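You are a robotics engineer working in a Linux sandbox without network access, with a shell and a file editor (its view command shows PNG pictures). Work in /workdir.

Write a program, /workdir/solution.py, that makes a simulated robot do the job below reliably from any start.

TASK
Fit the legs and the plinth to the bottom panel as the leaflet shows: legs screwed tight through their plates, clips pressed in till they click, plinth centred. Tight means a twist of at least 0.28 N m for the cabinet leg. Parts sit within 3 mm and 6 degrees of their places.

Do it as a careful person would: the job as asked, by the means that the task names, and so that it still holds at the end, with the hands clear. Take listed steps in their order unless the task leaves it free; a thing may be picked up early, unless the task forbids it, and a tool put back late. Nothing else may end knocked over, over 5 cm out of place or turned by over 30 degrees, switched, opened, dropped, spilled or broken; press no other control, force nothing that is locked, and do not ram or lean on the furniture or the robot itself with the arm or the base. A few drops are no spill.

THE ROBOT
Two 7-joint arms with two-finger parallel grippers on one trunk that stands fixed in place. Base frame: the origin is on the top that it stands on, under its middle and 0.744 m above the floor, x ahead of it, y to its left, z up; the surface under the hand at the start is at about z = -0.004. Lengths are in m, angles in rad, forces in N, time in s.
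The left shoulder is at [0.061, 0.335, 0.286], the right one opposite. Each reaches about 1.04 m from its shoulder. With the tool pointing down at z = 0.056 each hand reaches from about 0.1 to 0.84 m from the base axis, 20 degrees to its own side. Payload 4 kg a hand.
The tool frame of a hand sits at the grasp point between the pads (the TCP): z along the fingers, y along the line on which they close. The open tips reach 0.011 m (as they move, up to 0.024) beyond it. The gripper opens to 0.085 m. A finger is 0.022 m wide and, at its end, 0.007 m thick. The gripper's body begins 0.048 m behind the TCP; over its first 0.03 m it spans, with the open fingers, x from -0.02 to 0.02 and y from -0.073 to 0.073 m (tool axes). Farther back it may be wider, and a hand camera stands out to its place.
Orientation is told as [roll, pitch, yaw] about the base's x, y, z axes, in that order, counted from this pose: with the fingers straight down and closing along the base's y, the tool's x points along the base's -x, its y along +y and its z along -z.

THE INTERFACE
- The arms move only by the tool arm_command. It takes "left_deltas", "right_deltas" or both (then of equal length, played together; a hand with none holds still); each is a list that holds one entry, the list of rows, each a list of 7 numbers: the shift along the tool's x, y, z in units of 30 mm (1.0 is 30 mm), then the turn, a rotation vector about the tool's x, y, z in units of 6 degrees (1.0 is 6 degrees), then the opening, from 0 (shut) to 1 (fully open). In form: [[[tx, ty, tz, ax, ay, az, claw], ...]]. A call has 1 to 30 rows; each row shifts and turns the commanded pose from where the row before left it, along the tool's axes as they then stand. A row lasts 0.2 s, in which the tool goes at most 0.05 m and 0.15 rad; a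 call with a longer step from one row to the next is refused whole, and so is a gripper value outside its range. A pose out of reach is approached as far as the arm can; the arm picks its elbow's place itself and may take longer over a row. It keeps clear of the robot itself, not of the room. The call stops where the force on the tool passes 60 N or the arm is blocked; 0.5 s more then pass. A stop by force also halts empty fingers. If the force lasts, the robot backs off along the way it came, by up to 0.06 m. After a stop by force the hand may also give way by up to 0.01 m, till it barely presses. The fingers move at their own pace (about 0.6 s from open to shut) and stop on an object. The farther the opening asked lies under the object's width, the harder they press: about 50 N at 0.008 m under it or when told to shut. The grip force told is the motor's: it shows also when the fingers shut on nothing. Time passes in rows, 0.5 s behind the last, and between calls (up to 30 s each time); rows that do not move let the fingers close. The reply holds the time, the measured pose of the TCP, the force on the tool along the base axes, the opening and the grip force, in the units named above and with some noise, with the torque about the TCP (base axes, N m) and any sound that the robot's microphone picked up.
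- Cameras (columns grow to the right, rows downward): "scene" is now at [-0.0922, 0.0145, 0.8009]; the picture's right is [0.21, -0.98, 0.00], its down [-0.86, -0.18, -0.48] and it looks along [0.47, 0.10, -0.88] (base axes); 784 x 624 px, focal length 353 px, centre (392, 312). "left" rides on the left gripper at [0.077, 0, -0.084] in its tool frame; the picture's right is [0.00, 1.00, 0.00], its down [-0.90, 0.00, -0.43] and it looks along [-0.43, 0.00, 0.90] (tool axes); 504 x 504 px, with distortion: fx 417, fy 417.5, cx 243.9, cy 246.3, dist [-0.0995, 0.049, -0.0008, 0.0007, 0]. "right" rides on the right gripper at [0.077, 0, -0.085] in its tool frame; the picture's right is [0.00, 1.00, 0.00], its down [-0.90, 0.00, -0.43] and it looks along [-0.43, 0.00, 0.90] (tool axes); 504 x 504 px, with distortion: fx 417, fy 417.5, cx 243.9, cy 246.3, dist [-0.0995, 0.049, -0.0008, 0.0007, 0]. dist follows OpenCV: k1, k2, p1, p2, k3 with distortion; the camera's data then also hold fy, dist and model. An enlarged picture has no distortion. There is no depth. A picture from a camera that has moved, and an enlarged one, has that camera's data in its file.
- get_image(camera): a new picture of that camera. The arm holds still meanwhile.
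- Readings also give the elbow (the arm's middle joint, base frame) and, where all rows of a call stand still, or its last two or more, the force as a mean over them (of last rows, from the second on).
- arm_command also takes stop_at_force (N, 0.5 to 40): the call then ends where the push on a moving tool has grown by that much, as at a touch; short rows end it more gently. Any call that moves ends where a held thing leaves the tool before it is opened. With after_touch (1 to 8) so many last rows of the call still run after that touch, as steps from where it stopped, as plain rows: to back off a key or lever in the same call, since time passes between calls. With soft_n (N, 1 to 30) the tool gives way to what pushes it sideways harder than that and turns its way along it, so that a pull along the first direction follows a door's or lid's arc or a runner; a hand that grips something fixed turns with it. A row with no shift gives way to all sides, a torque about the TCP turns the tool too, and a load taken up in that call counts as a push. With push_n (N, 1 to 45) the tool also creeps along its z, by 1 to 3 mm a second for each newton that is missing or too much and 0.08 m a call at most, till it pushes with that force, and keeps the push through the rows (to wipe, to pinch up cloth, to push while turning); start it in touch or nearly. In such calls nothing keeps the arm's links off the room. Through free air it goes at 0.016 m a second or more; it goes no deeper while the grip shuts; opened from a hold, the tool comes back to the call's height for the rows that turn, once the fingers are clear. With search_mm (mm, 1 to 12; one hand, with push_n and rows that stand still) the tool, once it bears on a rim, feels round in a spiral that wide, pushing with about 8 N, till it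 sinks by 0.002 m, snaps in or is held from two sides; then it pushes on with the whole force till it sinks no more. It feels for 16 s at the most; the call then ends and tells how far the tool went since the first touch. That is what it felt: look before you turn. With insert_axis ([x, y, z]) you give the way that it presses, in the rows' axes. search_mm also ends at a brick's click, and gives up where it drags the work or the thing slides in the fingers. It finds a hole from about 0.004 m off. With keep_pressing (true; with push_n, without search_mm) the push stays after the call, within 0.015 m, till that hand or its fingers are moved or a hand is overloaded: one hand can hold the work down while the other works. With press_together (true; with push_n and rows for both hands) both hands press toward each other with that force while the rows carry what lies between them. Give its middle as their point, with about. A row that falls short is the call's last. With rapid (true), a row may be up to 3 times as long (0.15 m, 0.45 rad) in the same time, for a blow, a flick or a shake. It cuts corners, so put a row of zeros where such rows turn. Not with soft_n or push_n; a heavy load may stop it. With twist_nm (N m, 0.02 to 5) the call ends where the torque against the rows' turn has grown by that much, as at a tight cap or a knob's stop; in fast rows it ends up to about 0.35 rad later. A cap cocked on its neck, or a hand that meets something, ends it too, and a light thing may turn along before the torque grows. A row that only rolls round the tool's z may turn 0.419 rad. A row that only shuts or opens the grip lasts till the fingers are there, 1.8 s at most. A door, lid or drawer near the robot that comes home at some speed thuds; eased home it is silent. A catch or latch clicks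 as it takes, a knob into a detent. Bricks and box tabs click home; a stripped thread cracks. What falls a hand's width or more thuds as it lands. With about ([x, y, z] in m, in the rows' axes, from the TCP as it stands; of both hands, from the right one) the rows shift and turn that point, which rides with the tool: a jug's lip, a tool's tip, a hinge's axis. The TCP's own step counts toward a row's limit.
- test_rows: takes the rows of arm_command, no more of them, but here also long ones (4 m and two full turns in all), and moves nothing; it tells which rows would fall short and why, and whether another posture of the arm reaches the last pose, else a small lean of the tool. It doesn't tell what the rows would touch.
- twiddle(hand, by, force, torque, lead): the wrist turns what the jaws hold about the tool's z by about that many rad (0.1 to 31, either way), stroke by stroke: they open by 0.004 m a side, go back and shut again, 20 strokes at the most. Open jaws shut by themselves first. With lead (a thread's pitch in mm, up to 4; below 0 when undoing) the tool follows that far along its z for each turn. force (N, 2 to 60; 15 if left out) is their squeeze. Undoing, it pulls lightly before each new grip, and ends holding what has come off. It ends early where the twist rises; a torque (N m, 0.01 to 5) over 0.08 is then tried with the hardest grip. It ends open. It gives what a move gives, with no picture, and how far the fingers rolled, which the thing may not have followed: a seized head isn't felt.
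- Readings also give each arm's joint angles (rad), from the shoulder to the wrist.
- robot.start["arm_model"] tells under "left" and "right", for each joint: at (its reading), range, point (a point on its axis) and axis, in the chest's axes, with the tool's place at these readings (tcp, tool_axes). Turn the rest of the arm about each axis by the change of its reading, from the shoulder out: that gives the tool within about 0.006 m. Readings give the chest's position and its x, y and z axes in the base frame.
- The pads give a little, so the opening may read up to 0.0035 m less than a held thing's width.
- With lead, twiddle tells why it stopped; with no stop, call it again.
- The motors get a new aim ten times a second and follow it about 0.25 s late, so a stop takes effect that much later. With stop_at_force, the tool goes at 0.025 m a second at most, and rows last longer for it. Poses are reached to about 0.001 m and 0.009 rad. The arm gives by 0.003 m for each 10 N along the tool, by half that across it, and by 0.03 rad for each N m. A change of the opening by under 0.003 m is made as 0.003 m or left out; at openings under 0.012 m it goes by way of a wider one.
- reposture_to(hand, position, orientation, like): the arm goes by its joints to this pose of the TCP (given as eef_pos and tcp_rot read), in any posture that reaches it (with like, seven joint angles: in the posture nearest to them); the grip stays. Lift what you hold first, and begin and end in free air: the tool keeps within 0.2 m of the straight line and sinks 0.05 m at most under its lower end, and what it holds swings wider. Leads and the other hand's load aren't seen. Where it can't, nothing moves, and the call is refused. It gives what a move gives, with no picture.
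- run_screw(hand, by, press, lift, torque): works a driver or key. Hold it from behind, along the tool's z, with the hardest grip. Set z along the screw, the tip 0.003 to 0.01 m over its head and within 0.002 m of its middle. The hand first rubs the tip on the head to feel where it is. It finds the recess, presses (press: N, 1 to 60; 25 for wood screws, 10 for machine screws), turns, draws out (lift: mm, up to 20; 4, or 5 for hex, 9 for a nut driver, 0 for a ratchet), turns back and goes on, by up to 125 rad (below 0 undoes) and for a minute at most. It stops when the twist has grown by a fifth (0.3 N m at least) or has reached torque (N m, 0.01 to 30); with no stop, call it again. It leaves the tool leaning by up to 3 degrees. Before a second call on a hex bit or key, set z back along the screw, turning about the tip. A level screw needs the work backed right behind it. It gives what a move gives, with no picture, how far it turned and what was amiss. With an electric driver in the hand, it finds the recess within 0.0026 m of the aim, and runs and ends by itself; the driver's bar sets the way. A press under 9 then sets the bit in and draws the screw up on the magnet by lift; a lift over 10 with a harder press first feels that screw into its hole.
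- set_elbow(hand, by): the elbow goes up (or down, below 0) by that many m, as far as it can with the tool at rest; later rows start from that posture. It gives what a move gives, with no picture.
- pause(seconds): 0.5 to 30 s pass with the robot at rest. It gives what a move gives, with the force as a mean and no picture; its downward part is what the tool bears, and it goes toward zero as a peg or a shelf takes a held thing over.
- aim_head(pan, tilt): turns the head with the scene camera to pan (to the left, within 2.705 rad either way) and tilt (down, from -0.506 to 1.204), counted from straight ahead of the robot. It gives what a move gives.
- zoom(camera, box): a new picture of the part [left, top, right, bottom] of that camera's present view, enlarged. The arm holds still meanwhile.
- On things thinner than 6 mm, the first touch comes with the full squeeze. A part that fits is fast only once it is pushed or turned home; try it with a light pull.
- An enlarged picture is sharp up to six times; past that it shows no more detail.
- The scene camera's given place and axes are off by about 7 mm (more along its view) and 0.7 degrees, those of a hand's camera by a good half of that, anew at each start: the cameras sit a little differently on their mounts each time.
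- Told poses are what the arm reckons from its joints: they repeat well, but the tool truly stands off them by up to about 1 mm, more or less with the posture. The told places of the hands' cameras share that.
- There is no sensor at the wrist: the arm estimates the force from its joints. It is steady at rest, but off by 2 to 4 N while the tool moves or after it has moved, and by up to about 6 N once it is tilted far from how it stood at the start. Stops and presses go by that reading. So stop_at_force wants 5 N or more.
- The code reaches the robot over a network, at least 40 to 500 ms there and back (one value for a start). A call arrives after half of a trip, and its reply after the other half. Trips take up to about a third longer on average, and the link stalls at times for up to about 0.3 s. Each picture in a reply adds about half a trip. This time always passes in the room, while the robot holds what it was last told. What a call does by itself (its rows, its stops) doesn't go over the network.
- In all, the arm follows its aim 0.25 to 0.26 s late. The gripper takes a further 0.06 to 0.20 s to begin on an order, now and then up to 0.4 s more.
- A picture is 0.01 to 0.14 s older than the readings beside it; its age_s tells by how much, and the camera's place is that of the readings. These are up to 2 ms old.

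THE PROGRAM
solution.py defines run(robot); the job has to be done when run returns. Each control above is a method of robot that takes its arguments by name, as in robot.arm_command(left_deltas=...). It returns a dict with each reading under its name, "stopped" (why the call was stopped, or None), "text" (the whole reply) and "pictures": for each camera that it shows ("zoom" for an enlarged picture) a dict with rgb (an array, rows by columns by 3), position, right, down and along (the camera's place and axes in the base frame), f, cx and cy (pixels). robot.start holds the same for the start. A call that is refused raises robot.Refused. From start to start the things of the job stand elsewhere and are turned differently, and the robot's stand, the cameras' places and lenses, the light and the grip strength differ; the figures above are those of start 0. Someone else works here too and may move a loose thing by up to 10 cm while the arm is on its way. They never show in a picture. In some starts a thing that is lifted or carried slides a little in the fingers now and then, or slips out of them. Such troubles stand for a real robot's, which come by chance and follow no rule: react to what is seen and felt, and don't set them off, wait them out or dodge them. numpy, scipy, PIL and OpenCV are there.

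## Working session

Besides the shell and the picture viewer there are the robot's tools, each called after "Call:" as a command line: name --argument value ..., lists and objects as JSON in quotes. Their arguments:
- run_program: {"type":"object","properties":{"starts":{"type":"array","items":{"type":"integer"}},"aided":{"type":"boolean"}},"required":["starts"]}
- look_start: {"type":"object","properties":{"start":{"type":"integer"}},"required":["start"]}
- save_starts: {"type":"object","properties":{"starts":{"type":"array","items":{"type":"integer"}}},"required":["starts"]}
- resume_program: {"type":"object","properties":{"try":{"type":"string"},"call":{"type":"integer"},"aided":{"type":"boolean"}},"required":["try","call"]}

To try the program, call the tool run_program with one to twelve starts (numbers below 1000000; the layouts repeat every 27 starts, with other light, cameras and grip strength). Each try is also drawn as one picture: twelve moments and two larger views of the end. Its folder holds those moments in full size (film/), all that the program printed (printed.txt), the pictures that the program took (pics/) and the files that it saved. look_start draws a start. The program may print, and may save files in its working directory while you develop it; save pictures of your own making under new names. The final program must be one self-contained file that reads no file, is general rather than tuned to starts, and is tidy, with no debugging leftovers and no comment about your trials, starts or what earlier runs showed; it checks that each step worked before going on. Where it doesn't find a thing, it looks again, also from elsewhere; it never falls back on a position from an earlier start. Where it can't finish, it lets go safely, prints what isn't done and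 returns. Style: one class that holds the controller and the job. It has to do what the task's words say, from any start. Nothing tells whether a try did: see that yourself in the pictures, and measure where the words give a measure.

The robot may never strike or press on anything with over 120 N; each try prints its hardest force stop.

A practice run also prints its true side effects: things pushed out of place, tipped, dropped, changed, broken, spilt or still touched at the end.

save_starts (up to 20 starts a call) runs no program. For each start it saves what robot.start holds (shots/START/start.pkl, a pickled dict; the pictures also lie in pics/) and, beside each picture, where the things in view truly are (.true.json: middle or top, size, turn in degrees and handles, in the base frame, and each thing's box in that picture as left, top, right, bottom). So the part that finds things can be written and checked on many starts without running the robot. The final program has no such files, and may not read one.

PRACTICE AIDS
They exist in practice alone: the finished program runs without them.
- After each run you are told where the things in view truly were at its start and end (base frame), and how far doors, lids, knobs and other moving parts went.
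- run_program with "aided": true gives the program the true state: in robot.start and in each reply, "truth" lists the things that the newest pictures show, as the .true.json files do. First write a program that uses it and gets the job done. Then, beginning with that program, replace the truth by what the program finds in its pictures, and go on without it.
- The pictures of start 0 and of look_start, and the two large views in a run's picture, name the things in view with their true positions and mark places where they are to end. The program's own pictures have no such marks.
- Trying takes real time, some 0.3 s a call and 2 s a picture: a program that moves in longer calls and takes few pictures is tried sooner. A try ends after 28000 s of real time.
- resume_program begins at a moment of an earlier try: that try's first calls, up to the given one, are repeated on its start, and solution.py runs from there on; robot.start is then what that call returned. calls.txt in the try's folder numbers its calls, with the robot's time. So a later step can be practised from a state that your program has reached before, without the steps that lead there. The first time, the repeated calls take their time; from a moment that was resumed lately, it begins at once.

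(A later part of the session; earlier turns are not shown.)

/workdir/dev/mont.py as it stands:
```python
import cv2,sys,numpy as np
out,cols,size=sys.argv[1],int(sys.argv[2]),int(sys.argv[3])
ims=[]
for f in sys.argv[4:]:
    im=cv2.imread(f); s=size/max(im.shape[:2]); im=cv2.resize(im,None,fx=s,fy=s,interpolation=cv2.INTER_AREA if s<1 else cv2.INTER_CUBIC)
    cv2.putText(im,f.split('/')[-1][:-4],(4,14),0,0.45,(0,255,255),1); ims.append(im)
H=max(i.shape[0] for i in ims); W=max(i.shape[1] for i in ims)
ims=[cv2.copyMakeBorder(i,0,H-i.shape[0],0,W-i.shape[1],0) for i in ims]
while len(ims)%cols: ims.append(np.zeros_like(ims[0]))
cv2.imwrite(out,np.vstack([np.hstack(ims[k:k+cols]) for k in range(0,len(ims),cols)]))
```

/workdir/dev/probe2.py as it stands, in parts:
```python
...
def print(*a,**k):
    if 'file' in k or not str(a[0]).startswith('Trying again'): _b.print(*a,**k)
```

```bash
cd /workdir; cat src/m_robot.py
```

```text
# ---------------------------------------------------------------- the robot and its job

HOVER = 0.075
PANEL_THICKNESS = 0.016
PANEL_SHARE = 0.4
HELD_SHARE = 0.35
THREAD_TURN = 19.0
SLACK = 0.003
LEAST_TWIST = 0.42
SNUG_TWIST = 0.48
FULL_TWIST = 0.88
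LIGHT_PUSH = 4
FIRM_PUSH = 30
FULL_PUSH = 50
CRAMPED = 4.0
PATIENCE = 60
STEREO_STEPS = np.array([(0, 0, 0), (0.12, -0.07, 0), (-0.07, -0.12, 0)])
SWINGS = np.array([0, 0.3, -0.3, 0.65, -0.65])
FOLDS = [(-0.15, 0, 1.75, 0, 1.4), (0.15, 0, 1.2, 0, 1.7), (0.12, 0, 0.5, 0, 1.0), (0.45, 0, 0.7, 0, 1.7)]
UPRIGHT = (-0.1, 0, 0.4, 0, 0.3)
LEVERS = np.array([0.5, 0.6, 0.4, 0.5, 0.25, 0.3, 0.08])
# A step that goes wrong raises RuntimeError; the others come from pictures that leave nothing to measure.
MISHAPS = (RuntimeError, ValueError, IndexError, cv2.error)


class PlinthBaseJob:
    """Drives the two arms through the leaflet's steps: plates, legs, clips, plinth."""

    def __init__(self, robot):
        self.robot = robot
        self.state = dict(robot.start)
        chest = shift(self.state["chest position"])
        self.arm = {hand: make_arm(self.state["arm_model"][hand], chest) for hand in HANDS}
        self.opening = dict.fromkeys(HANDS, FULL_OPENING)
        self.held = dict.fromkeys(HANDS)
        self.first = {camera: make_view(picture) for camera, picture in self.state["pictures"].items()}
        self.told_mount = {hand: inverse(self.tool(hand)) @ self.first[hand].pose for hand in HANDS}
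        self.mount = dict(self.told_mount)
        self.bench = None
        self.top = 0.0
        self.heights = np.full(MAP_SIZE, TALLEST, np.float32)
        self.things = []
        self.panel = None
        self.mirages = []
        self.clicks = 0
        self.sprung = 0
        self.mishaps = 0
        self.cornered = 0
        self.reviewed = set()
        self.random = np.random.default_rng(0)
        self.field = distance_field(self.heights)

    # ------------------------------------------------------------ readings and plain moves

    def call(self, name, **arguments):
        try:
            reply = getattr(self.robot, name)(**arguments)
        except self.robot.Refused as refusal:
            raise RuntimeError(f"{name} was refused: {refusal}") from None
        self.state.update(reply)
        heard = str(reply.get("heard"))
        clicks = heard.count("snap") + heard.count("click")
        self.clicks, self.sprung = self.clicks + clicks, max(self.sprung + heard.count("pop") - clicks, 0)
        return reply

    def tool(self, hand):
        pose = shift(self.state[hand + "_eef_pos"])
        pose[:3, :3] = Rotation.from_euler("xyz", self.state[hand + "_tcp_rot"]).as_matrix()
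        return pose @ FINGERS_DOWN

    def posture(self, hand):
        return np.array(self.state[hand + "_joint angles"])

    def gap(self, hand):
        return self.state[hand + "_opening"]

    def force(self, hand):
        return np.array(self.state[hand + "_force"])

    def twist(self, hand):
        return self.state[hand + "_wrist_torque"][2]

    def rows(self, hand, poses):
        claw = min(self.opening[hand] / FULL_OPENING, 1.0)
        return [[*map(float, place_of(step) / 0.03), *map(float, turn_of(step) / np.radians(6)), float(claw)]
                for step in inverse(np.array([self.tool(hand), *poses[:-1]])) @ poses]

    def follow(self, ways, **options):
        """Take each hand through its poses, one in each row; returns why the move was stopped, if so."""
        rows = {hand + "_deltas": self.rows(hand, poses) for hand, poses in ways.items()}
        for first in range(0, max(map(len, rows.values())), 30):
            reply = self.call("arm_command", **{name: [rows[name][first:first + 30]] for name in rows}, **options)
            if reply["stopped"]:
                return reply["stopped"]
        return None

    def line(self, hand, goal, pace=0.04, **options):
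        """Go straight to a tool pose, by at most pace a row."""
        start = self.tool(hand)
        change = inverse(start) @ goal
        count = int(max(length(place_of(change)) / pace, length(turn_of(change)) / 0.13)) + 1
        return self.follow({hand: partway(start, goal, count)}, **options)

    def glide(self, hand, goal, pace=0.04):
        """A straight move through free air."""
        stopped = self.line(hand, goal, pace)
        if stopped:
            raise RuntimeError(stopped)

    def grip(self, hand, opening):
        self.opening[hand] = min(opening, FULL_OPENING)
        self.follow({hand: [self.tool(hand)]})

    # ------------------------------------------------------------ keeping clear

    def map_obstacles(self, *without):
        heights = self.heights.copy()
        for arm in self.arm.values():
            stamp(heights, SHAPES["column foot"], shift(arm.points[0] * [1, 1, 0]))
        for part in self.things:
            # The plinth tips at a touch, so it is given a wide berth as long as that leaves a way.
            berth = block((-0.005, 0.005), (-0.005, 0.005), (0.005,)) * (part.kind == "plinth" and self.mishaps < 5)
            if not any(part is other for other in without):
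                for aside in np.unique(berth, axis=0):
                    stamp(heights, SHAPES[part.kind], shift(-self.top * Z) @ part.pose @ shift(aside))
        self.field = distance_field(heights)

    def moving_balls(self, hand, postures, balls):
        places, tools = forward(self.arm[hand], postures)
        return np.concatenate([link_balls(places), carried_balls(balls, tools)], 1)

    def body_balls(self, hand):
        return self.moving_balls(hand, self.posture(hand)[None], self.load_balls(hand))[0]

    def load_balls(self, hand):
        """Balls in the tool's frame for the hand as it is now, with what it holds."""
        balls, held = hand_balls(self.gap(hand)), self.held[hand]
        if held is None:
            return balls
        shape = SHAPES[held.kind]
        skin = apply(held.pose, shape.edge[::4] if held.kind == "plinth" else shape.skin[:60])
        return np.vstack([balls, np.c_[skin, np.full(len(skin), 0.0101 if held.kind == "plinth" else 0.005)]])

    def room_gap(self, balls):
        """For each set of balls (n, m, 4) the least gap to the wall, the mast and the things on the bench."""
        things = field_gap(self.field, balls - [0, 0, self.top, 0])
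        wall = (self.bench.back - 0.015 - 0.06 * (balls[..., 2] - 0.8).clip(0)
                - balls[..., :3] @ self.bench.way - balls[..., 3])
        over = balls[..., 2] - self.top - balls[..., 3]
        over = np.where(balls[..., 3] < 0.0045, (over - 0.001) * 10, over)
        return np.minimum(np.minimum(np.minimum(things, wall), over).min(1), ball_gap(balls, MAST_BALLS))

    def hand_gap(self, balls, poses):
        """For each tool pose, the least gap that the hand keeps to all that stands fixed."""
        columns, gaps = np.vstack([column_balls(arm) for arm in self.arm.values()]), []
        for batch in np.array_split(poses, len(poses) // 500 + 1):
            placed, guard = carried_balls(balls, batch), carried_balls(GUARD_BALLS, batch)
            gaps.append(np.min([self.room_gap(placed), ball_gap(placed, columns), 2 * ball_gap(guard, columns)], 0))
        return np.concatenate(gaps)

    def arm_gap(self, hand, postures, balls=None):
        """The least gap that the arm keeps in each posture; with balls, also the hand, and to the other arm."""
        other = other_hand(hand)
        places, tools = forward(self.arm[hand], postures)
        links = link_balls(places)
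        wrist = np.c_[places[:, 5], np.full(len(places), 0.058)][:, None]
        gap = np.min([self.room_gap(links[:, 1:]), 0.11 * nimbleness(postures),
                      ball_gap(np.concatenate([links, wrist], 1), column_balls(self.arm[other], 0.4))], 0)
        if balls is None:
            return gap
        if self.held[hand]:
            # What is carried stays over the bench, unless that has left the arm no way.
            gap = np.minimum(gap, (place_of(tools) @ self.bench.way - self.bench.front + 0.25 * self.cornered) / 4)
        moving = np.concatenate([links, carried_balls(balls, tools)], 1)
        return np.minimum(np.minimum(gap, self.hand_gap(balls, tools)), ball_gap(moving, self.body_balls(other)) - 0.02)

    def best_posture(self, hand, paths):
        """For tool paths (n, k, 4, 4): the posture to begin each in, and its cost (infinite where there is none)."""
        arm, (count, stops) = self.arm[hand], paths.shape[:2]
        poses = np.broadcast_to(paths[:, None], (count, len(SWINGS), stops, 4, 4)).reshape(-1, 4, 4)
        angles, room = solve_posture(arm, poses, np.tile(np.repeat(SWINGS, stops), count))
        angles, room = angles.reshape(-1, stops, 7), room.reshape(-1, stops).min(1)
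        fine = (room > 0.03) & (np.abs(np.diff(angles, axis=1)).max((1, 2), initial=0) < 1.0)
        cost = np.full(len(angles), np.inf)
        if fine.any():
            gap = self.arm_gap(hand, angles[fine].reshape(-1, 7)).reshape(-1, stops).min(1)
            straight_wrist = (0.35 - np.abs(angles[fine, :, 5]).min(1)).clip(0)
            behind_mast = angles[fine, 0, 0] * arm.sense[0] / heading(MAST_BALLS[8, :3] - arm.points[0]) > 1
            cost[fine] = (np.where(gap > 0.012, 40 * (0.045 - gap).clip(0), np.inf) + 6 * (0.25 - room[fine]).clip(0)
                          + 3 * straight_wrist + 6 * behind_mast)
        cost = cost.reshape(count, -1) + np.abs(SWINGS) + self.doubt(len(SWINGS))
        best = angles.reshape(count, -1, stops, 7)[np.arange(count), cost.argmin(1), 0]
        return best, cost.min(1) + self.doubt(count) + self.doubt()

    def doubt(self, count=None):
        """Chance costs that grow with the mishaps in a row, so that another way gets its turn."""
        return 0.7 * min(self.mishaps, 4) * self.random.uniform(size=count)

    def effort(self, hand, postures):
        return 0.15 * np.abs(postures - self.posture(hand)).max(-1)

    def route(self, hand, goal):
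        """Postures that lead to the goal by clear, straight joint moves; none if there is no way."""
        arm, start = self.arm[hand], self.posture(hand)
        if self.arm_gap(hand, goal[None], self.load_balls(hand))[0] < -0.004:
            return []
        nodes = [start, goal]
        for end in (start, goal):
            for height in (0.06, 0.14, 0.25, 0.36):
                raised = shift(height * Z) @ forward(arm, end[None])[1]
                options, room = solve_posture(arm, np.repeat(raised, len(SWINGS), 0), SWINGS)
                nodes += sorted(options[room > 0], key=lambda option: length(option - end))[:1]
            nodes += [np.r_[end[0] + aside, fold * arm.sense[1:6], end[6]]
                      for fold in (FOLDS[0], FOLDS[1], UPRIGHT) for aside in (-0.35, 0, 0.35)]
        shares = (self.random.uniform(0, 1, (2000, 1)) + self.random.normal(0, 0.25, (2000, 7))).clip(0, 1)
        strays = self.random.normal([0, -0.4, 0, 0, 0, 0, 0], [0.3, 0.3, 0.15, 0.35, 0.3, 0.4, 0.15], (2000, 7))
        samples = (start + (goal - start) * shares + strays).clip(arm.low + 0.01, arm.high - 0.01)
        return (self.link_up(hand, [*nodes, *samples[:120]]) or self.link_up(hand, nodes)
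                or self.link_up(hand, [start, goal, *self.explore(hand, (start, goal), samples)], 0.02))

    def clear_way(self, hand, start, goal):
        """The postures on a straight joint move, their gaps, and for each whether the way up to it is clear."""
        apart = np.abs(goal - start).max()
        way = np.linspace(start, goal, int(apart / 0.04) + 3)
        gaps, gone = self.arm_gap(hand, way, self.load_balls(hand)), np.linspace(0, apart, len(way))
        wanted = np.minimum(gaps[0] + 0.04 * gone, max(gaps[-1], -0.004) + 0.04 * gone[::-1]).clip(None, 0.024) - 0.004
        return way, gaps, np.logical_and.accumulate(gaps >= wanted)

    def explore(self, hand, ends, samples):
        """Grow a tree of clear moves from each end towards the samples; the postures by which the two join."""
        arm, trees = self.arm[hand], [[[end]] for end in ends]
        for aim in samples:
            chains = []
            if self.random.uniform() < 0.5:
                twig = trees[0][self.random.integers(len(trees[0]))][-1]
                aim = self.random.normal(0.8 * twig + 0.2 * aim, 0.2).clip(arm.low + 0.01, arm.high - 0.01)
            for tree in trees:
                chain = min(tree, key=lambda chain: np.abs(chain[-1] - aim) @ LEVERS)
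                way, gaps, clear = self.clear_way(hand, chain[-1], aim)
                reached = way[1:][(clear & (gaps > 0.02))[1:]][-1:]
                chains.append([*chain, *reached])
                tree += chains[-1:] * len(reached)
                aim = chains[-1][-1]
            if np.allclose(chains[0][-1], chains[1][-1]):
                return chains[0][1:] + chains[1][1:]
            trees.reverse()
        return []

    def link_up(self, hand, nodes, room=0.03):
        """The shortest clear chain of the postures from the first to the second."""
        arm = self.arm[hand]
        nodes = np.array(nodes).clip(arm.low + 0.01, arm.high - 0.01)
        roomy = self.arm_gap(hand, nodes, self.load_balls(hand)) > room
        nodes = nodes[roomy | (np.arange(len(nodes)) < 2)]
        apart = np.abs(nodes[:, None] - nodes[None])
        costs, cleared = apart.max(2) + 0.1 * apart.sum(2) + 0.4, set()
        for _ in range(250):
            before = dijkstra(costs, indices=0, return_predecessors=True)[1]
            if before[1] < 0:
                break
            chain = [1]
            while chain[0] != 0:
                chain.insert(0, before[chain[0]])
            for a, b in zip(chain, chain[1:]):
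                if (a, b) not in cleared and not self.clear_way(hand, nodes[a], nodes[b])[2][-1]:
                    costs[a, b] = costs[b, a] = np.inf
                    break
                cleared.add((a, b))
            else:
                return list(nodes[chain[1:]])
        return []

    def swing_to(self, hand, goal):
        """A straight joint move, in halves where the tool would stray far from a straight line or it is refused."""
        start = self.posture(hand)
        poses = forward(self.arm[hand], np.linspace(start, goal, 21))[1]
        path = place_of(poses)
        stray = length(path - np.linspace(path[0], path[-1], 21)).max()
        if stray < 0.16 and path[:, 2].min() > path[[0, -1], 2].min() - 0.035:
            angles = Rotation.from_matrix((poses[-1] @ FINGERS_DOWN)[:3, :3]).as_euler("xyz")
            try:
                stopped = self.call("reposture_to", hand=hand, position=path[-1].tolist(), orientation=angles.tolist(),
                                    like=goal.tolist())["stopped"]
            except RuntimeError:
                if np.abs(goal - start).max() < 0.5:
                    raise
            else:
                if stopped:
                    raise RuntimeError(stopped)
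                return
        self.swing_to(hand, (start + goal) / 2)
        self.swing_to(hand, goal)

    def travel(self, hand, goal):
        nodes = self.route(hand, goal)
        for node in nodes:
            self.swing_to(hand, node)
        return bool(nodes)

    def make_room(self, hand, wanted):
        """Fold the arm away from the sets of balls, above all from the last, with as little travel as will do."""
        arm, now = self.arm[hand], self.posture(hand)
        options = np.array([[bearing, *fold, 0] for bearing in np.arange(-2.8, 2.9, 0.2) for fold in FOLDS]) * arm.sense
        options[:, 6] = now[6].clip(-2.5, 2.5)
        balls = self.load_balls(hand)
        options = np.vstack([now, options[self.arm_gap(hand, options, balls) > 0.035]])
        folded, wanted = self.moving_balls(hand, options, balls[balls[:, 3] > 0.01]), wanted[:, wanted[0, :, 3] > 0.01]
        apart, at_last = ball_gap(folded, np.vstack(wanted)), ball_gap(folded, wanted[-1])
        cost = (np.abs(options - now).max(1) + 12 * (0.2 - apart).clip(0) + 4 * (apart < 0.05)
                + 60 * (0.14 - at_last).clip(0))
        for goal in options[np.argsort(cost)[:6]]:
            if np.abs(goal - now).max() < 0.1 or self.travel(hand, goal):
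                return

    def go(self, hand, goal, alone=True):
        """Bring the arm to a posture. If it is to be alone there, the other one gives way first."""
        moving = self.moving_balls(hand, np.linspace(self.posture(hand), goal, 12), self.load_balls(hand))
        gaps = ball_gap(moving, self.body_balls(other_hand(hand)))
        if alone and (gaps[3:].min() < 0.05 or gaps[-1] < 0.14):
            self.make_room(other_hand(hand), moving)
        self.cornered = 0 if self.travel(hand, goal) else self.cornered + 1
        if self.cornered:
            raise RuntimeError(f"no clear way for the {hand} arm")

    # ------------------------------------------------------------ looking

    def robot_balls(self, camera):
        """The balls of the robot that may hide something from a camera, but for those of its own hand."""
        balls = [MAST_BALLS[:-1] if camera == "scene" else MAST_BALLS]
        for hand in HANDS:
            links = link_balls(forward(self.arm[hand], self.posture(hand)[None])[0])[0]
            balls += [column_balls(self.arm[hand]), links if hand == camera else self.body_balls(hand)]
        return np.vstack(balls)

    def look(self, camera, points=None):
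        """A picture, enlarged round the points if there are any, with what the robot hides marked blind."""
        size = self.first[camera].size
        low, high = np.zeros(2), size
        if points is not None:
            lens = SimpleNamespace(pose=self.tool(camera) @ self.mount[camera], f=0.98 * self.first[camera].f,
                                   centre=self.first[camera].centre)
            pixels = project(lens, points).clip(0, size)
            side = min(max(np.ptp(pixels, axis=0).max() + 30, 110), size.min())
            low = ((pixels.min(0) + pixels.max(0) - side) / 2).clip(0, size - side)
            high = low + side
        picture = self.call("zoom", camera=camera, box=[int(v) for v in (*low, *high)])["pictures"]["zoom"]
        if camera == "scene":
            view = make_view(picture)
        else:
            view = make_view(picture, inverse(self.told_mount[camera]) @ self.mount[camera])
            view.tool = view.pose @ inverse(self.mount[camera])
            for corners in finger_blocks(self.gap(camera)):
                hide(view, apply(view.tool, corners))
        balls, eye = self.robot_balls(camera), place_of(view.pose)
        farthest = np.inf if points is None else length(points - eye).max()
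        hide_balls(view, balls[length(balls[:, :3] - eye) - balls[:, 3] < farthest])
        return view

    def calibrate(self, hand):
        """Find how the hand's camera truly sits, from where it sees the finger pads."""
        self.grip(hand, 0.06)
        pads, tool = make_pads(self.gap(hand)), self.tool(hand)
        view = self.look(hand)
        view.blind[:] = 0
        index, _, normals, _ = drawn_edges(pads, view.tool, view)
        shifts = grid(0.012, 0.012, 0.016, step=0.0012) @ view.pose[:3, :3].T
        scores = score_shifts(edge_maps(scaled(view.colour, 0.4)), 0.4, view, apply(view.tool, pads.edge[index]),
                              direction_layers(normals), shifts)
        slack = np.diag([0.004 ** -2] * 3 + [0.015 ** -2] * 3)
        fits = [fit_pose(pads, guess, [view], (2, 1.5, 1, 0.7, 0.7), slack)
                for guess in shift(shifts[np.argsort(-scores)[:8]]) @ view.tool]
        pose = max(fits, key=lambda fit: fit[1])[0]
        self.mount[hand] = inverse(pose) @ view.pose
        views = [self.look(hand, apply(tool, corners)) for corners in pads.pieces]
        for view in views:
            view.blind[:] = 0
        pose, share = fit_pose(pads, views[0].tool, views, (0.8, 0.6, 0.4, 0.3, 0.25, 0.25), slack)
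        self.mount[hand] = inverse(pose) @ views[0].pose
        self.grip(hand, FULL_OPENING)
        return share

    def find_wall(self):
        views = []
        for pan in (-0.9, 0.0, 0.9):
            self.call("aim_head", pan=pan, tilt=1.15)
            views.append(self.look("scene"))
        self.bench = find_bench(views)

    def find_viewpoint(self, target, distance):
        """The hand and posture that put a camera most nearly over the target, with room to shift about."""
        leans = [(0, 0)] + list(itertools.product((0.2, 0.4, 0.65), np.arange(8) * np.pi / 4))
        lean, bearing, roll = np.array([(*pair, r) for pair in leans for r in np.arange(12) * np.pi / 6]).T
        cameras = (shift(target) @ turn(Z, bearing) @ turn(Y, lean) @ turn(Z, roll - bearing) @ shift(distance * Z)
                   @ turn(X, np.pi - 0.08))
        sight = target + np.linspace(0.15, 1, 12)[:, None] * (place_of(cameras) - target)[:, None]
        sight = np.concatenate([sight, np.full(sight.shape[:2] + (1,), 0.02)], -1)
        fixed = np.vstack([MAST_BALLS] + [column_balls(arm) for arm in self.arm.values()])
        hidden = field_gap(self.field, sight[:, 2:] - [0, 0, self.top, 0]).min(1) < 0
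        hidden |= ball_gap(sight, fixed) < 0
        options = []
        for hand in HANDS:
            paths = cameras[:, None] @ shift(STEREO_STEPS * distance) @ inverse(self.mount[hand])
            gap = self.hand_gap(hand_balls(FULL_OPENING), paths.reshape(-1, 4, 4)).reshape(len(paths), -1).min(1)
            clear = np.flatnonzero(gap > 0.02)
            if len(clear):
                postures, cost = self.best_posture(hand, paths[clear])
                cost += 2 * lean[clear] + 5 * hidden[clear] + length(target - self.arm[hand].points[0])
                cost += 1.7 * self.effort(hand, postures) + 3 * bool(self.held[hand])
                options.append((cost.min(), hand, postures[cost.argmin()]))
        cost, hand, posture = min(options, key=lambda option: option[0], default=(np.inf, None, None))
        if cost == np.inf:
            raise RuntimeError("no camera can be brought over that place")
        return hand, posture

    def scan(self, target, distance):
        hand, posture = self.find_viewpoint(target, distance)
        self.go(hand, posture)
        if self.opening[hand] < FULL_OPENING and self.held[hand] is None:
            self.grip(hand, FULL_OPENING)
        camera = self.tool(hand) @ self.mount[hand]
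        views = [self.look(hand)]
        for step in STEREO_STEPS[1:] * distance:
            self.glide(hand, camera @ shift(step) @ inverse(self.mount[hand]))
            views.append(self.look(hand))
        return views

    def survey(self, centre, half, distance):
        """Scan the bench on either side of a point, each time where the most is still unseen."""
        spots = grid(half, 0.35, 0, step=0.025) @ [self.bench.along, self.bench.way, Z]
        spots += (centre @ self.bench.along) * self.bench.along + (self.bench.back - 0.385) * self.bench.way
        nearness = np.exp(-(length(spots[:, None] - spots) / (0.4 * distance)) ** 4)
        unseen, target = np.ones(len(spots)), centre
        while (nearness @ unseen).max() > 80 * distance ** 2:
            target = spots[(nearness @ unseen * (1 - 0.3 * length(spots - target))).argmax()]
            unseen[length(spots - target) < 0.08] = 0
            nearness[length(spots - target) < 0.1] = 0
            try:
                views = self.scan(target + 0.03 * Z, distance)
            except RuntimeError:
                continue
            unseen[in_sight(views[0], project(views[0], spots), 12)] = 0
            yield views
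```

```bash
cd /workdir && cat > solution.py <<'EOF'
import numpy as np
def run(robot):
    s=robot.start
    for k in s:
        if k.startswith(('left_','right_')) and ('joint' in k or 'eef' in k or 'rot' in k): print(k,s[k])
    print(s.get('heard'),s.get('stopped'))
    r=robot.zoom(camera='scene',box=[200,0,784,500])
EOF
cp solution.py dev/probe3.py
```

```text
(no output)
```

Call:
resume_program --try "054_start161" --call 390

```text
start 161: the program ran to its end; ended at 823 s after 1 calls; force stops 0; side effects: none; picture: runs/057_start161/film.png
truly, at the start (base frame, m): bottom panel middle [0.29, 0.15, 0.006], turned 97.0 degrees; leg plate middle [0.547, 0.282, 0.012], turned -142.0 degrees; leg plate middle [0.038, 0.557, 0.012], turned -19.0 degrees; leg plate middle [0.479, 0.494, 0.012], turned 75.0 degrees; leg plate middle [0.507, 0.374, 0.012], turned -14.0 degrees; plinth board middle [0.429, 0.205, 0.042], turned -81.0 degrees; cabinet leg middle [0.116, -0.191, 0.015], turned -87.0 degrees; cabinet leg middle [0.39, -0.27, 0.015], turned 116.0 degrees; cabinet leg middle [0.491, -0.124, 0.015], turned -3.0 degrees; cabinet leg middle [0.29, -0.291, 0.015], turned 30.0 degrees; plinth clip middle [0.411, 0.399, 0.008], turned -67.0 degrees; leaflet middle [0.629, -0.077, 0.131], turned -81.0 degrees; leg holder middle [0.342, -0.143, 0.018], turned -81.0 degrees; plinth rest middle [0.429, 0.205, 0.011], turned -81.0 degrees; plate holder middle [0.265, 0.452, 0.005], turned -81.0 degrees; bush plate middle [0.392, -0.464, 0.004], turned -81.0 degrees
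truly, at the end (base frame, m): bottom panel middle [0.289, 0.155, 0.006], turned 96.0 degrees; leg plate middle [0.252, 0.029, 0.02], turned -84.0 degrees; leg plate middle [0.226, 0.271, 0.02], turned 96.0 degrees; leg plate middle [0.325, 0.282, 0.02], turned 96.0 degrees; leg plate middle [0.352, 0.04, 0.02], turned -84.0 degrees; plinth board middle [0.429, 0.205, 0.042], turned -81.0 degrees; cabinet leg middle [0.227, 0.261, 0.054], turned 50.0 degrees; cabinet leg middle [0.327, 0.272, 0.054], turned -138.0 degrees; cabinet leg middle [0.351, 0.049, 0.05], turned -146.0 degrees; cabinet leg middle [0.251, 0.039, 0.054], turned 11.0 degrees; plinth clip middle [0.411, 0.399, 0.008], turned -67.0 degrees; plinth rest middle [0.429, 0.205, 0.011], turned -81.0 degrees; leg holder middle [0.342, -0.143, 0.018], turned -81.0 degrees; plate holder middle [0.265, 0.452, 0.005], turned -81.0 degrees; leaflet middle [0.629, -0.077, 0.131], turned -81.0 degrees
left_eef_pos [0.3285, 0.2661, 0.1861]
left_tcp_rot [0.002, -0.003, -1.436]
left_joint angles [0.227, 0.096, 0.0, 2.203, -0.003, 0.84, -1.93]
right_eef_pos [0.3561, 0.0446, 0.1776]
right_tcp_rot [0.004, -0.005, -2.885]
right_joint angles [0.831, 0.529, -0.105, 1.588, 0.061, 1.033, -0.696]
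None None
```

Call:
resume_program --try "054_start161" --call 391

```text
start 161: the program ran to its end; ended at 826 s after 1 calls; force stops 0; side effects: none; picture: runs/058_start161/film.png
truly, at the start (base frame, m): bottom panel middle [0.29, 0.15, 0.006], turned 97.0 degrees; leg plate middle [0.547, 0.282, 0.012], turned -142.0 degrees; leg plate middle [0.038, 0.557, 0.012], turned -19.0 degrees; leg plate middle [0.479, 0.494, 0.012], turned 75.0 degrees; leg plate middle [0.507, 0.374, 0.012], turned -14.0 degrees; plinth board middle [0.429, 0.205, 0.042], turned -81.0 degrees; cabinet leg middle [0.116, -0.191, 0.015], turned -87.0 degrees; cabinet leg middle [0.39, -0.27, 0.015], turned 116.0 degrees; cabinet leg middle [0.491, -0.124, 0.015], turned -3.0 degrees; cabinet leg middle [0.29, -0.291, 0.015], turned 30.0 degrees; plinth clip middle [0.411, 0.399, 0.008], turned -67.0 degrees; leaflet middle [0.629, -0.077, 0.131], turned -81.0 degrees; leg holder middle [0.342, -0.143, 0.018], turned -81.0 degrees; plinth rest middle [0.429, 0.205, 0.011], turned -81.0 degrees; plate holder middle [0.265, 0.452, 0.005], turned -81.0 degrees; bush plate middle [0.392, -0.464, 0.004], turned -81.0 degrees
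truly, at the end (base frame, m): bottom panel middle [0.289, 0.155, 0.006], turned 96.0 degrees; leg plate middle [0.252, 0.029, 0.02], turned -84.0 degrees; leg plate middle [0.226, 0.271, 0.02], turned 96.0 degrees; leg plate middle [0.325, 0.282, 0.02], turned 96.0 degrees; leg plate middle [0.352, 0.04, 0.02], turned -84.0 degrees; plinth board middle [0.429, 0.205, 0.042], turned -81.0 degrees; cabinet leg middle [0.227, 0.261, 0.054], turned 50.0 degrees; cabinet leg middle [0.327, 0.272, 0.054], turned -138.0 degrees; cabinet leg middle [0.351, 0.049, 0.05], turned -146.0 degrees; cabinet leg middle [0.251, 0.039, 0.054], turned 11.0 degrees; plinth clip middle [0.411, 0.399, 0.008], turned -67.0 degrees; plinth rest middle [0.429, 0.205, 0.011], turned -81.0 degrees; plate holder middle [0.265, 0.452, 0.005], turned -81.0 degrees; bush plate middle [0.392, -0.464, 0.004], turned -81.0 degrees; leg holder middle [0.342, -0.143, 0.018], turned -81.0 degrees; jig fence middle [0.484, -0.505, 0.005], turned -81.0 degrees
left_eef_pos [0.3285, 0.2661, 0.1856]
left_tcp_rot [0.0, -0.003, -1.436]
left_joint angles [0.227, 0.098, 0.0, 2.203, -0.003, 0.84, -1.93]
right_eef_pos [0.3551, -0.329, 0.3866]
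right_tcp_rot [-0.136, 0.04, 1.895]
right_joint angles [0.019, -0.15, 0.021, 1.751, -0.003, 1.4, -1.241]
None None
```

Call:
resume_program --try "054_start161" --call 392

```text
start 161: the program ran to its end; ended at 830 s after 1 calls; force stops 0; side effects: none; picture: runs/059_start161/film.png
truly, at the start (base frame, m): bottom panel middle [0.29, 0.15, 0.006], turned 97.0 degrees; leg plate middle [0.547, 0.282, 0.012], turned -142.0 degrees; leg plate middle [0.038, 0.557, 0.012], turned -19.0 degrees; leg plate middle [0.479, 0.494, 0.012], turned 75.0 degrees; leg plate middle [0.507, 0.374, 0.012], turned -14.0 degrees; plinth board middle [0.429, 0.205, 0.042], turned -81.0 degrees; cabinet leg middle [0.116, -0.191, 0.015], turned -87.0 degrees; cabinet leg middle [0.39, -0.27, 0.015], turned 116.0 degrees; cabinet leg middle [0.491, -0.124, 0.015], turned -3.0 degrees; cabinet leg middle [0.29, -0.291, 0.015], turned 30.0 degrees; plinth clip middle [0.411, 0.399, 0.008], turned -67.0 degrees; leaflet middle [0.629, -0.077, 0.131], turned -81.0 degrees; leg holder middle [0.342, -0.143, 0.018], turned -81.0 degrees; plinth rest middle [0.429, 0.205, 0.011], turned -81.0 degrees; plate holder middle [0.265, 0.452, 0.005], turned -81.0 degrees; bush plate middle [0.392, -0.464, 0.004], turned -81.0 degrees
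truly, at the end (base frame, m): bottom panel middle [0.289, 0.155, 0.006], turned 96.0 degrees; leg plate middle [0.252, 0.029, 0.02], turned -84.0 degrees; leg plate middle [0.226, 0.271, 0.02], turned 96.0 degrees; leg plate middle [0.325, 0.282, 0.02], turned 96.0 degrees; leg plate middle [0.352, 0.04, 0.02], turned -84.0 degrees; plinth board middle [0.429, 0.205, 0.042], turned -81.0 degrees; cabinet leg middle [0.227, 0.261, 0.054], turned 50.0 degrees; cabinet leg middle [0.327, 0.272, 0.054], turned -138.0 degrees; cabinet leg middle [0.351, 0.049, 0.05], turned -146.0 degrees; cabinet leg middle [0.251, 0.039, 0.054], turned 11.0 degrees; plinth clip middle [0.411, 0.399, 0.008], turned -67.0 degrees; plinth rest middle [0.429, 0.205, 0.011], turned -81.0 degrees; leg holder middle [0.342, -0.143, 0.018], turned -81.0 degrees; bush plate middle [0.392, -0.464, 0.004], turned -81.0 degrees; leaflet middle [0.629, -0.077, 0.131], turned -81.0 degrees; jig fence middle [0.484, -0.505, 0.005], turned -81.0 degrees
left_eef_pos [0.2899, 0.1052, 0.2901]
left_tcp_rot [-0.007, 0.365, -1.579]
left_joint angles [0.934, 0.274, -0.04, 1.66, 0.211, 1.517, -2.581]
right_eef_pos [0.355, -0.3293, 0.3866]
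right_tcp_rot [-0.134, 0.042, 1.897]
right_joint angles [0.019, -0.15, 0.021, 1.751, -0.002, 1.4, -1.239]
None None
```

```bash
cd /workdir; cat src/e_arm.py | sed -n 1,200p
```

```text
# ---------------------------------------------------------------- the arms

FULL_OPENING = 0.085
PAD_BALLS = np.r_[0:11, 24:35]


def other_hand(hand):
    return HANDS[hand == "left"]


def make_arm(model, chest):
    """The arm's joint axes and tool pose with all joints at zero, where it stands straight up."""
    pose, points, axes = chest, [], []
    for at, point, axis in zip(model["at"], np.array(model["point"]), unit(np.array(model["axis"]))):
        points.append(place_of(pose, point))
        axes.append(pose[:3, :3] @ axis)
        pose = pose @ shift(point) @ turn(axis, -at) @ shift(-point)
    tool = shift(model["tcp"])
    tool[:3, :3] = Rotation.from_matrix(np.transpose(model["tool_axes"])).as_matrix()
    low, high = np.transpose(model["range"])
    return SimpleNamespace(points=np.array(points), axes=np.array(axes), tool=pose @ tool, low=low, high=high,
                           sense=np.sign(np.sum(axes, 1)))


def forward(arm, angles):
    """For postures (n, 7): the joints' places (n, 7, 3) and the tool's poses (n, 4, 4)."""
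    pose, places = np.tile(np.eye(4), (len(angles), 1, 1)), []
    for point, axis, angle in zip(arm.points, arm.axes, np.transpose(angles)):
        places.append(place_of(pose, point))
        pose = pose @ (shift(point) @ turn(axis, angle) @ shift(-point))
    return np.stack(places, 1), pose @ arm.tool


def solve_posture(arm, poses, swing):
    """Postures for tool poses (n, 4, 4), the elbow swung aside from its top by swing; and their room to the limits."""
    shoulder, elbow, wrist = arm.points[[1, 3, 5], 2]
    upper, fore = elbow - shoulder, wrist - elbow
    span = place_of(poses, (0, 0, wrist - arm.tool[2, 3])) - [*arm.points[0, :2], shoulder]
    far, way = length(span), unit(span)
    bend = np.arccos(((far ** 2 - upper ** 2 - fore ** 2) / (2 * upper * fore)).clip(-1, 1))
    rise = np.arctan2(fore * np.sin(bend), upper + fore * np.cos(bend))[:, None]
    top = unit(Z - way * way[:, 2:])
    swing = np.broadcast_to(swing, far.shape)[:, None]
    up = np.cos(rise) * way + np.sin(rise) * (np.cos(swing) * top + np.sin(swing) * np.cross(way, top))
    out = span - upper * up
    lean = np.where(((out - up * (out * up).sum(1, keepdims=True))[:, :2] * up[:, :2]).sum(1) >= 0, 1, -1)
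    q1, q2 = heading(up * lean[:, None]), lean * np.arccos(up[:, 2].clip(-1, 1))
    frame = (turn(Z, q1) @ turn(Y, q2))[:, :3, :3]
    q3 = heading(np.einsum("nji,nj->ni", frame, out))
    frame = frame @ (turn(Z, q3) @ turn(Y, bend))[:, :3, :3]
    rest = np.swapaxes(frame, 1, 2) @ poses[:, :3, :3] @ arm.tool[:3, :3].T
    flip = np.where(np.abs(heading(rest[:, :, 2])) < 2.0, 1, -1)
    q5, q6 = heading(rest[:, :, 2] * flip[:, None]), flip * np.arccos(rest[:, 2, 2].clip(-1, 1))
    q7 = np.arctan2(flip * rest[:, 2, 1], -flip * rest[:, 2, 0])
    angles = np.stack([q1, q2, q3, bend, q5, q6, q7], 1) * arm.sense
    return angles, np.minimum(np.minimum(angles - arm.low, arm.high - angles).min(1), bend - 0.2)


def nimbleness(angles):
    """About how far each posture is from one in which axes line up; there the arm loses a freedom and may shake."""
    sin, cos = np.sin(angles.T), np.cos(angles.T)
    return np.min([np.hypot(sin[5], sin[1] * cos[4]), np.hypot(sin[1], cos[2]), np.abs(sin[3])], 0)


def hand_balls(opening):
    """Balls (x, y, z, radius) in the tool's frame that fill the fingers, the gripper, its cameras and the wrist."""
    y, z = opening * 500, finger_reach(opening) * 1e3
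    half = [(x, y + 3.3, z - back, 4) for x, back in ((-6, 4), (0, 4), (6, 4), (-7.3, 9), (7.3, 9), (-7.3, 15),
                                                      (7.3, 15), (-7.3, 23), (7.3, 23), (-7.3, 32), (7.3, 32))]
    half += [(0, y + 7, z - 19, 7.5), (0, y + 8, z - 29, 9)]
    half += [(x, y + 11, z - 46, 13) for x in (-7, 7)] + [(x, y / 2 + 12, z / 2 - 57, 14) for x in (-7, 7)]
    half += [(0, y + 20, z - 53, 11), (0, 0.6 * y + 40, z / 2 - 57, 12), (0, 0.3 * y + 53, -76, 16), (0, 42, -88, 20)]
    half += [(0, 20, -75, 26), (81, 10, -92, 27), (58, 25, -168, 28)]
    middle = [(0, 0, -105, 39), (0, 0, -135, 42), (45, 0, -120, 25), (0, 0, -170, 48), (0, 0, -215, 48),
              (0, 0, -260, 52), (0, 0, -310, 62)]
    return np.vstack([half, np.multiply(half, [1, -1, 1, 1]), middle]) * 1e-3


def carried_balls(balls, poses):
    centres = apply(poses, balls[:, :3])
    return np.concatenate([centres, np.broadcast_to(balls[:, 3:], centres.shape[:-1] + (1,))], -1)


def link_balls(places):
    """Balls (n, m, 4) that fill the upper arm and the forearm."""
    balls = []
    for a, b, parts in ((1, 3, ((0.2, 62), (0.4, 52), (0.6, 52), (0.8, 62), (1, 75))),
                        (3, 5, ((0.2, 62), (0.4, 52), (0.6, 48), (0.8, 52)))):
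        for share, radius in parts:
            balls.append(np.c_[places[:, a] + share * (places[:, b] - places[:, a]),
                               np.full(len(places), radius * 1e-3)])
    return np.stack(balls, 1)


def column_balls(arm, above=0.0):
    """Balls that fill the column on which the arm stands, and so much room above it."""
    x, y, top = *arm.points[0, :2], arm.points[1, 2]
    return np.array([(x, y, z, 0.052) for z in np.arange(0, top - 0.05, 0.03)]
                    + [(x, y, top + z, 0.072) for z in np.arange(0, above + 0.01, 0.05)])


MAST_BALLS = np.vstack([np.linspace((-0.015, 0, 0.12, 0.035), (-0.19, 0, 0.75, 0.06), 20),
                        [(0, 0, 0.015, 0.055), (0.035, 0, 0.07, 0.04), (-0.04, 0, 0.08, 0.05), (-0.1, 0, 0.8, 0.15)]])
# The room round the fingers that the robot itself keeps free of its columns.
GUARD_BALLS = np.array([(0, y, -0.03, 0.047) for y in (-0.035, 0.035)])


def ball_gap(balls, others):
    """The least gap between each set of balls (n, m, 4) and the other balls (k, 4)."""
    flat = balls.reshape(-1, 4)
    gaps = [(cdist(batch[:, :3], others[:, :3]) - others[:, 3]).min(1) - batch[:, 3]
            for batch in np.array_split(flat, len(flat) * len(others) // 100000 + 1)]
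    return np.concatenate(gaps).reshape(balls.shape[:2]).min(1)
```

```bash
cd /workdir; ls runs/054_start161/film; python3 -c "
import cv2,numpy as np
a=cv2.imread('runs/054_start161/film/06_828s.png'); print(a.shape)
a=a[150:450,330:700]; cv2.imwrite('tmp/a.png',cv2.resize(a,None,fx=3,fy=3,interpolation=cv2.INTER_CUBIC))"
```

```text
00_0s.png
01_50s.png
02_128s.png
03_208s.png
04_347s.png
05_537s.png
06_828s.png
07_1021s.png
08_1265s.png
09_1559s.png
10_1941s.png
11_2381s.png
(400, 640, 3)
```

View /workdir/tmp/a.png

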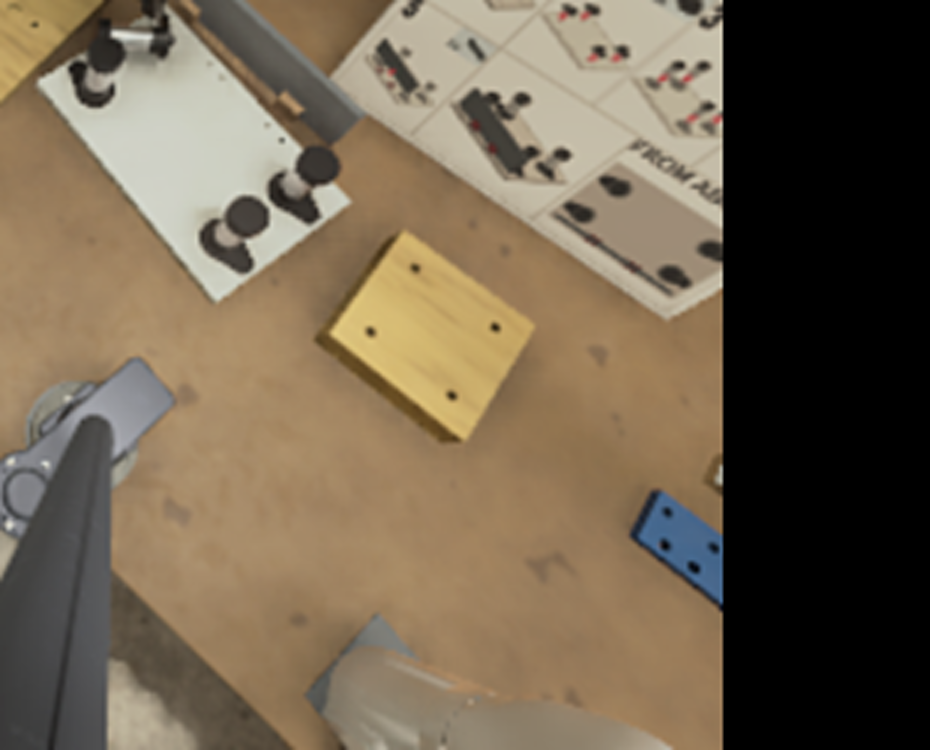

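```bash
cd /workdir && grep -l crack runs/*/trace.txt | head; awk '$4=="zoom"{z++; if(n>25) print "gap of",n,"calls before call",$1,"t",$2,"zoom#",z; n=0; next}{n++}' runs/054_start166/calls.txt; python3 - <<'EOF'
import glob,re,collections
c=collections.Counter()
for f in glob.glob('/workdir/runs/*/printed.txt'):
    for m in re.finditer(r'with ([\d.]+) N m after ([\d.]+) turns',open(f).read()):
        c[m.group(2)]+=1
        if not 2.9<=float(m.group(2))<=3.3: print(f.split('/')[-2],m.groups())
print(sorted(c.items()))
EOF
```

```text
gap of 75 calls before call 501 t 913.2 zoom# 155
gap of 60 calls before call 578 t 1072.1 zoom# 162
gap of 71 calls before call 666 t 1254.5 zoom# 169
gap of 51 calls before call 733 t 1355.8 zoom# 176
048_start129 ('0.85', '3.4')
054_start166 ('0.53', '1.1')
[('1.1', 1), ('2.9', 1), ('3.0', 23), ('3.1', 155), ('3.2', 13), ('3.3', 2), ('3.4', 1)]
```

```bash
cd /workdir && sed -n '670,734p' runs/054_start166/calls.txt | awk '{printf "%s@%s%s ",$1,$2,substr($4,1,1)}'; echo; P=runs/054_start166/pics; python3 dev/mont.py tmp/a.png 4 380 $(ls $P/*_zoom.png | sort -V | sed -n '171,178p'); grep -h '^stroke' runs/052_start15[01]/trace.txt | cut -c1-170 | head -40
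```

```text
670@1257.5z 671@1261.8a 672@1265.0r 673@1265.9a 674@1270.0r 675@1270.2z 676@1271.5a 677@1271.7z 678@1274.6a 679@1274.8z 680@1276.2a 681@1276.5z 682@1279.3a 683@1280.4a 684@1283.0a 685@1284.3a 686@1288.6a 687@1290.2a 688@1294.5a 689@1295.5a 690@1297.1a 691@1302.2a 692@1303.9a 693@1308.2a 694@1309.2a 695@1310.3a 696@1314.5a 697@1315.4a 698@1316.3a 699@1317.2a 700@1318.1a 701@1319.0a 702@1320.0a 703@1321.1a 704@1322.0a 705@1322.9a 706@1323.9a 707@1324.8a 708@1325.7a 709@1326.6a 710@1327.5a 711@1328.5a 712@1329.5a 713@1330.4a 714@1331.3a 715@1332.2a 716@1333.1a 717@1334.0a 718@1335.0a 719@1335.9a 720@1336.8a 721@1337.7a 722@1338.7a 723@1339.8a 724@1340.8a 725@1341.9a 726@1343.8a 727@1345.1a 728@1346.4a 729@1348.1a 730@1351.5r 731@1354.5r 732@1355.6a 733@1355.8z 734@1357.0a 
stroke 2.400174235454622 0.00 0.00 [0 0 0 0 0 0 0 0] -0.04 [ 0.5 -0.5 -0.2] [2.7 0.4 7.4] [ 0.4 -0.8  0.9]
stroke 4.803372676912636 0.00 0.00 [0 0 0 0 0 0 0 0] 0.02 [ 0.2 -0.4 -0.8] [1.7 0.6 1.9] [ 0.6 -0.6  0.9]
stroke 7.203561453305911 0.00 0.00 [0 0 0 0 0 0 0 0] -0.03 [ 0.3 -0.2 -0.3] [-0.4  1.9  5.1] [ 0.6 -0.7  0.8]
stroke 9.606743261403718 0.00 0.00 [0 0 0 0 0 0 0 0] 0.14 [ 0.1 -0.4 -1.7] [-1.   2.   7.3] [ 0.6 -0.7  1. ]
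stroke 12.005934043306342 0.00 0.00 [0 0 0 0 0 0 0 0] 0.07 [ 0.   0.  -0.6] [-0.7  2.   1.9] [ 0.6 -0.7  1. ]
stroke 14.404122348954822 0.00 0.00 [0 0 0 0 0 0 0 0] 0.05 [-0.2 -0.5 -0.4] [1.4 0.7 5.4] [ 0.6 -0.6  0.9]
stroke 16.80331376622952 0.00 0.00 [0 0 0 0 0 0 0 0] 0.02 [-0.4 -0.1  0.2] [-1.8  1.7  6.5] [ 0.6 -0.7  1. ]
stroke 19.17248931398295 0.43 6.00 [0.63 0.44 0.45 0.25 0.29 0.37 0.35 0.53] 0.06 [0.3 0.1 0. ] [0.3 2.3 2. ] [ 0.2 -0.6  1. ]
stroke 19.401472438740363 0.76 12.00 [0.65 0.63 0.82 0.74 0.84 0.85 0.79 0.73] 0.08 [ 1.4  1.  -0.3] [1.6 2.1 3.3] [-1.2 -0.1  0.8]
stroke 2.4029850814376017 0.00 0.00 [0 0 0 0 0 0 0 0] -0.05 [ 1.  -0.6 -0.5] [ 0.5 -4.   4. ] [-1.4  1.5  2.4]
stroke 4.808984688024934 0.00 0.00 [0 0 0 0 0 0 0 0] 0.0 [ 1.3 -0.6 -1.6] [ 3.2 -2.8  5.8] [-1.3  1.4  2.4]
stroke 7.211956730196471 0.00 0.00 [0 0 0 0 0 0 0 0] -0.08 [ 0.7 -0.2 -0.2] [ 0.6 -4.   4.6] [-1.3  1.4  2.3]
stroke 9.621943850943511 0.00 0.00 [0 0 0 0 0 0 0 0] 0.09 [ 0.8  0.1 -1.9] [ 1.5 -2.5  3.8] [-1.4  1.5  2.3]
stroke 12.026917916013591 0.00 0.00 [0 0 0 0 0 0 0 0] 0.04 [ 0.5  0.1 -0.6] [ 2.4 -1.1  2.5] [-1.3  1.4  2.3]
stroke 14.428883265603275 0.00 0.00 [0 0 0 0 0 0 0 0] 0.08 [ 0.6  0.  -1.7] [ 1.3 -1.2  5.8] [-1.4  1.4  2.3]
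stroke 16.83383808298825 0.00 0.00 [0 0 0 0 0 0 0 0] -0.03 [0.9 0.3 0. ] [ 2.7 -0.3  1.6] [-1.3  1.4  2.2]
stroke 19.21979408052666 0.46 7.00 [0.41 0.31 0.24 0.46 0.59 0.46 0.48 0.74] 0.0 [-0.4  0.8 -1.8] [-3.  -0.3  0.9] [-0.9  1.1  2.4]
stroke 19.435782308111808 0.76 12.00 [0.62 0.67 0.64 0.83 0.93 0.88 0.81 0.74] 0.01 [-0.4 -0.2 -1.5] [-2.8 -2.3  0.6] [0.1 0.6 2.9]
stroke 2.398178392277897 0.00 0.00 [0 0 0 0 0 0 0 0] 0.05 [ 0.  -0.2 -0.1] [-0.7 -1.   3.7] [0.5 3.1 3.1]
stroke 4.805367607149339 0.00 0.00 [0 0 0 0 0 0 0 0] -0.02 [ 1.  -0.7 -0.1] [ 1.7 -5.5  5.6] [0.6 3.2 3.1]
stroke 7.208544178794837 0.00 0.00 [0 0 0 0 0 0 0 0] 0.05 [ 0.4 -0.5 -0.8] [-1.1 -3.7  1.2] [0.6 3.2 3.1]
stroke 9.611727806568528 0.00 0.00 [0 0 0 0 0 0 0 0] -0.08 [ 0.2 -0.2  0. ] [-1.3 -2.7  3.5] [0.5 3.2 3.2]
stroke 12.01991142170291 0.00 0.00 [0 0 0 0 0 0 0 0] 0.01 [ 1.  -0.6 -0.1] [ 0.1 -4.8  4.6] [0.5 3.3 3.2]
stroke 14.422095887562923 0.00 0.00 [0 0 0 0 0 0 0 0] -0.1 [ 0.6 -0.7 -1.6] [ 0.3 -4.9  5.9] [0.5 3.3 3.2]
stroke 16.827285722147337 0.00 0.00 [0 0 0 0 0 0 0 0] -0.05 [ 0.8 -0.3  0.1] [ 0.  -5.1  1.7] [0.5 3.3 3.2]
stroke 19.176466846996767 0.78 7.00 [0.8  0.71 0.82 0.84 0.81 0.76 0.7  0.79] -0.04 [ 0.  -1.3 -1.7] [-3.2 -4.2 -1. ] [1.9 3.4 3.7]
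stroke 2.407874966113293 0.00 0.00 [0 0 0 0 0 0 0 0] 0.16 [-3.2 -1.1 -0.6] [1.4 3.8 4.8] [ 0.1 -1.8  2.3]
stroke 4.80754609040594 0.00 0.00 [0 0 0 0 0 0 0 0] 0.13 [-3.  -0.8  0.2] [0.7 2.8 8.5] [ 0.2 -1.8  2.3]
stroke 7.210577843021695 0.00 0.00 [0 0 0 0 0 0 0 0] 0.16 [-2.9 -0.9 -1.9] [0.4 5.4 7.5] [ 0.1 -1.7  2.3]
stroke 9.615445192517335 0.00 0.00 [0 0 0 0 0 0 0 0] 0.22 [-2.7 -0.6 -0.6] [2.1 3.5 3.6] [ 0.2 -1.7  2.4]
stroke 12.021394706924035 0.00 0.00 [0 0 0 0 0 0 0 0] 0.17 [-3.1 -0.5 -0.1] [0.4 0.8 3.6] [ 0.2 -1.8  2.4]
stroke 14.42051937499831 0.00 0.00 [0 0 0 0 0 0 0 0] 0.09 [-1.9  0.5 -1.4] [4.5 5.1 5.7] [ 0.3 -1.7  2.3]
stroke 16.82402905397952 0.00 0.00 [0 0 0 0 0 0 0 0] 0.01 [-2.1  0.3  0.6] [3.7 4.8 6. ] [ 0.2 -2.   2.4]
stroke 19.191033002826522 0.43 4.00 [0.67 0.65 0.55 0.35 0.39 0.32 0.26 0.29] 0.18 [-1.9  0.3  0. ] [3.7 2.  1.2] [-0.6 -2.1  2.4]
stroke 19.47010061469022 0.79 10.00 [0.57 0.76 0.75 0.89 0.92 0.85 0.73 0.84] 0.05 [ 0.6  3.3 -0.2] [0.9 5.2 2.3] [-1.6 -3.3  2.4]
stroke 2.4021784253092253 0.00 0.00 [0 0 0 0 0 0 0 0] 0.0 [ 0.6  0.9 -0.8] [0.1 0.3 2.6] [ 1.7  0.3 -1.9]
stroke 4.805340875622002 0.00 0.00 [0 0 0 0 0 0 0 0] -0.06 [ 0.8  0.4 -0.4] [-1.3  0.   5. ] [ 1.7  0.3 -2. ]
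stroke 7.20950591982517 0.00 0.00 [0 0 0 0 0 0 0 0] -0.06 [-0.3 -1.  -0.9] [-1.2 -1.3 -0.8] [ 1.6  0.1 -2. ]
stroke 9.605663569047742 0.00 0.00 [0 0 0 0 0 0 0 0] -0.02 [ 0.8  0.1 -0.6] [ 0.9 -0.1  2.2] [ 1.9  0.  -1.9]
stroke 12.010830126900515 0.00 0.00 [0 0 0 0 0 0 0 0] 0.07 [-0.1  0.2 -0.8] [-0.6 -0.6  2. ] [ 1.8  0.  -1.9]
```

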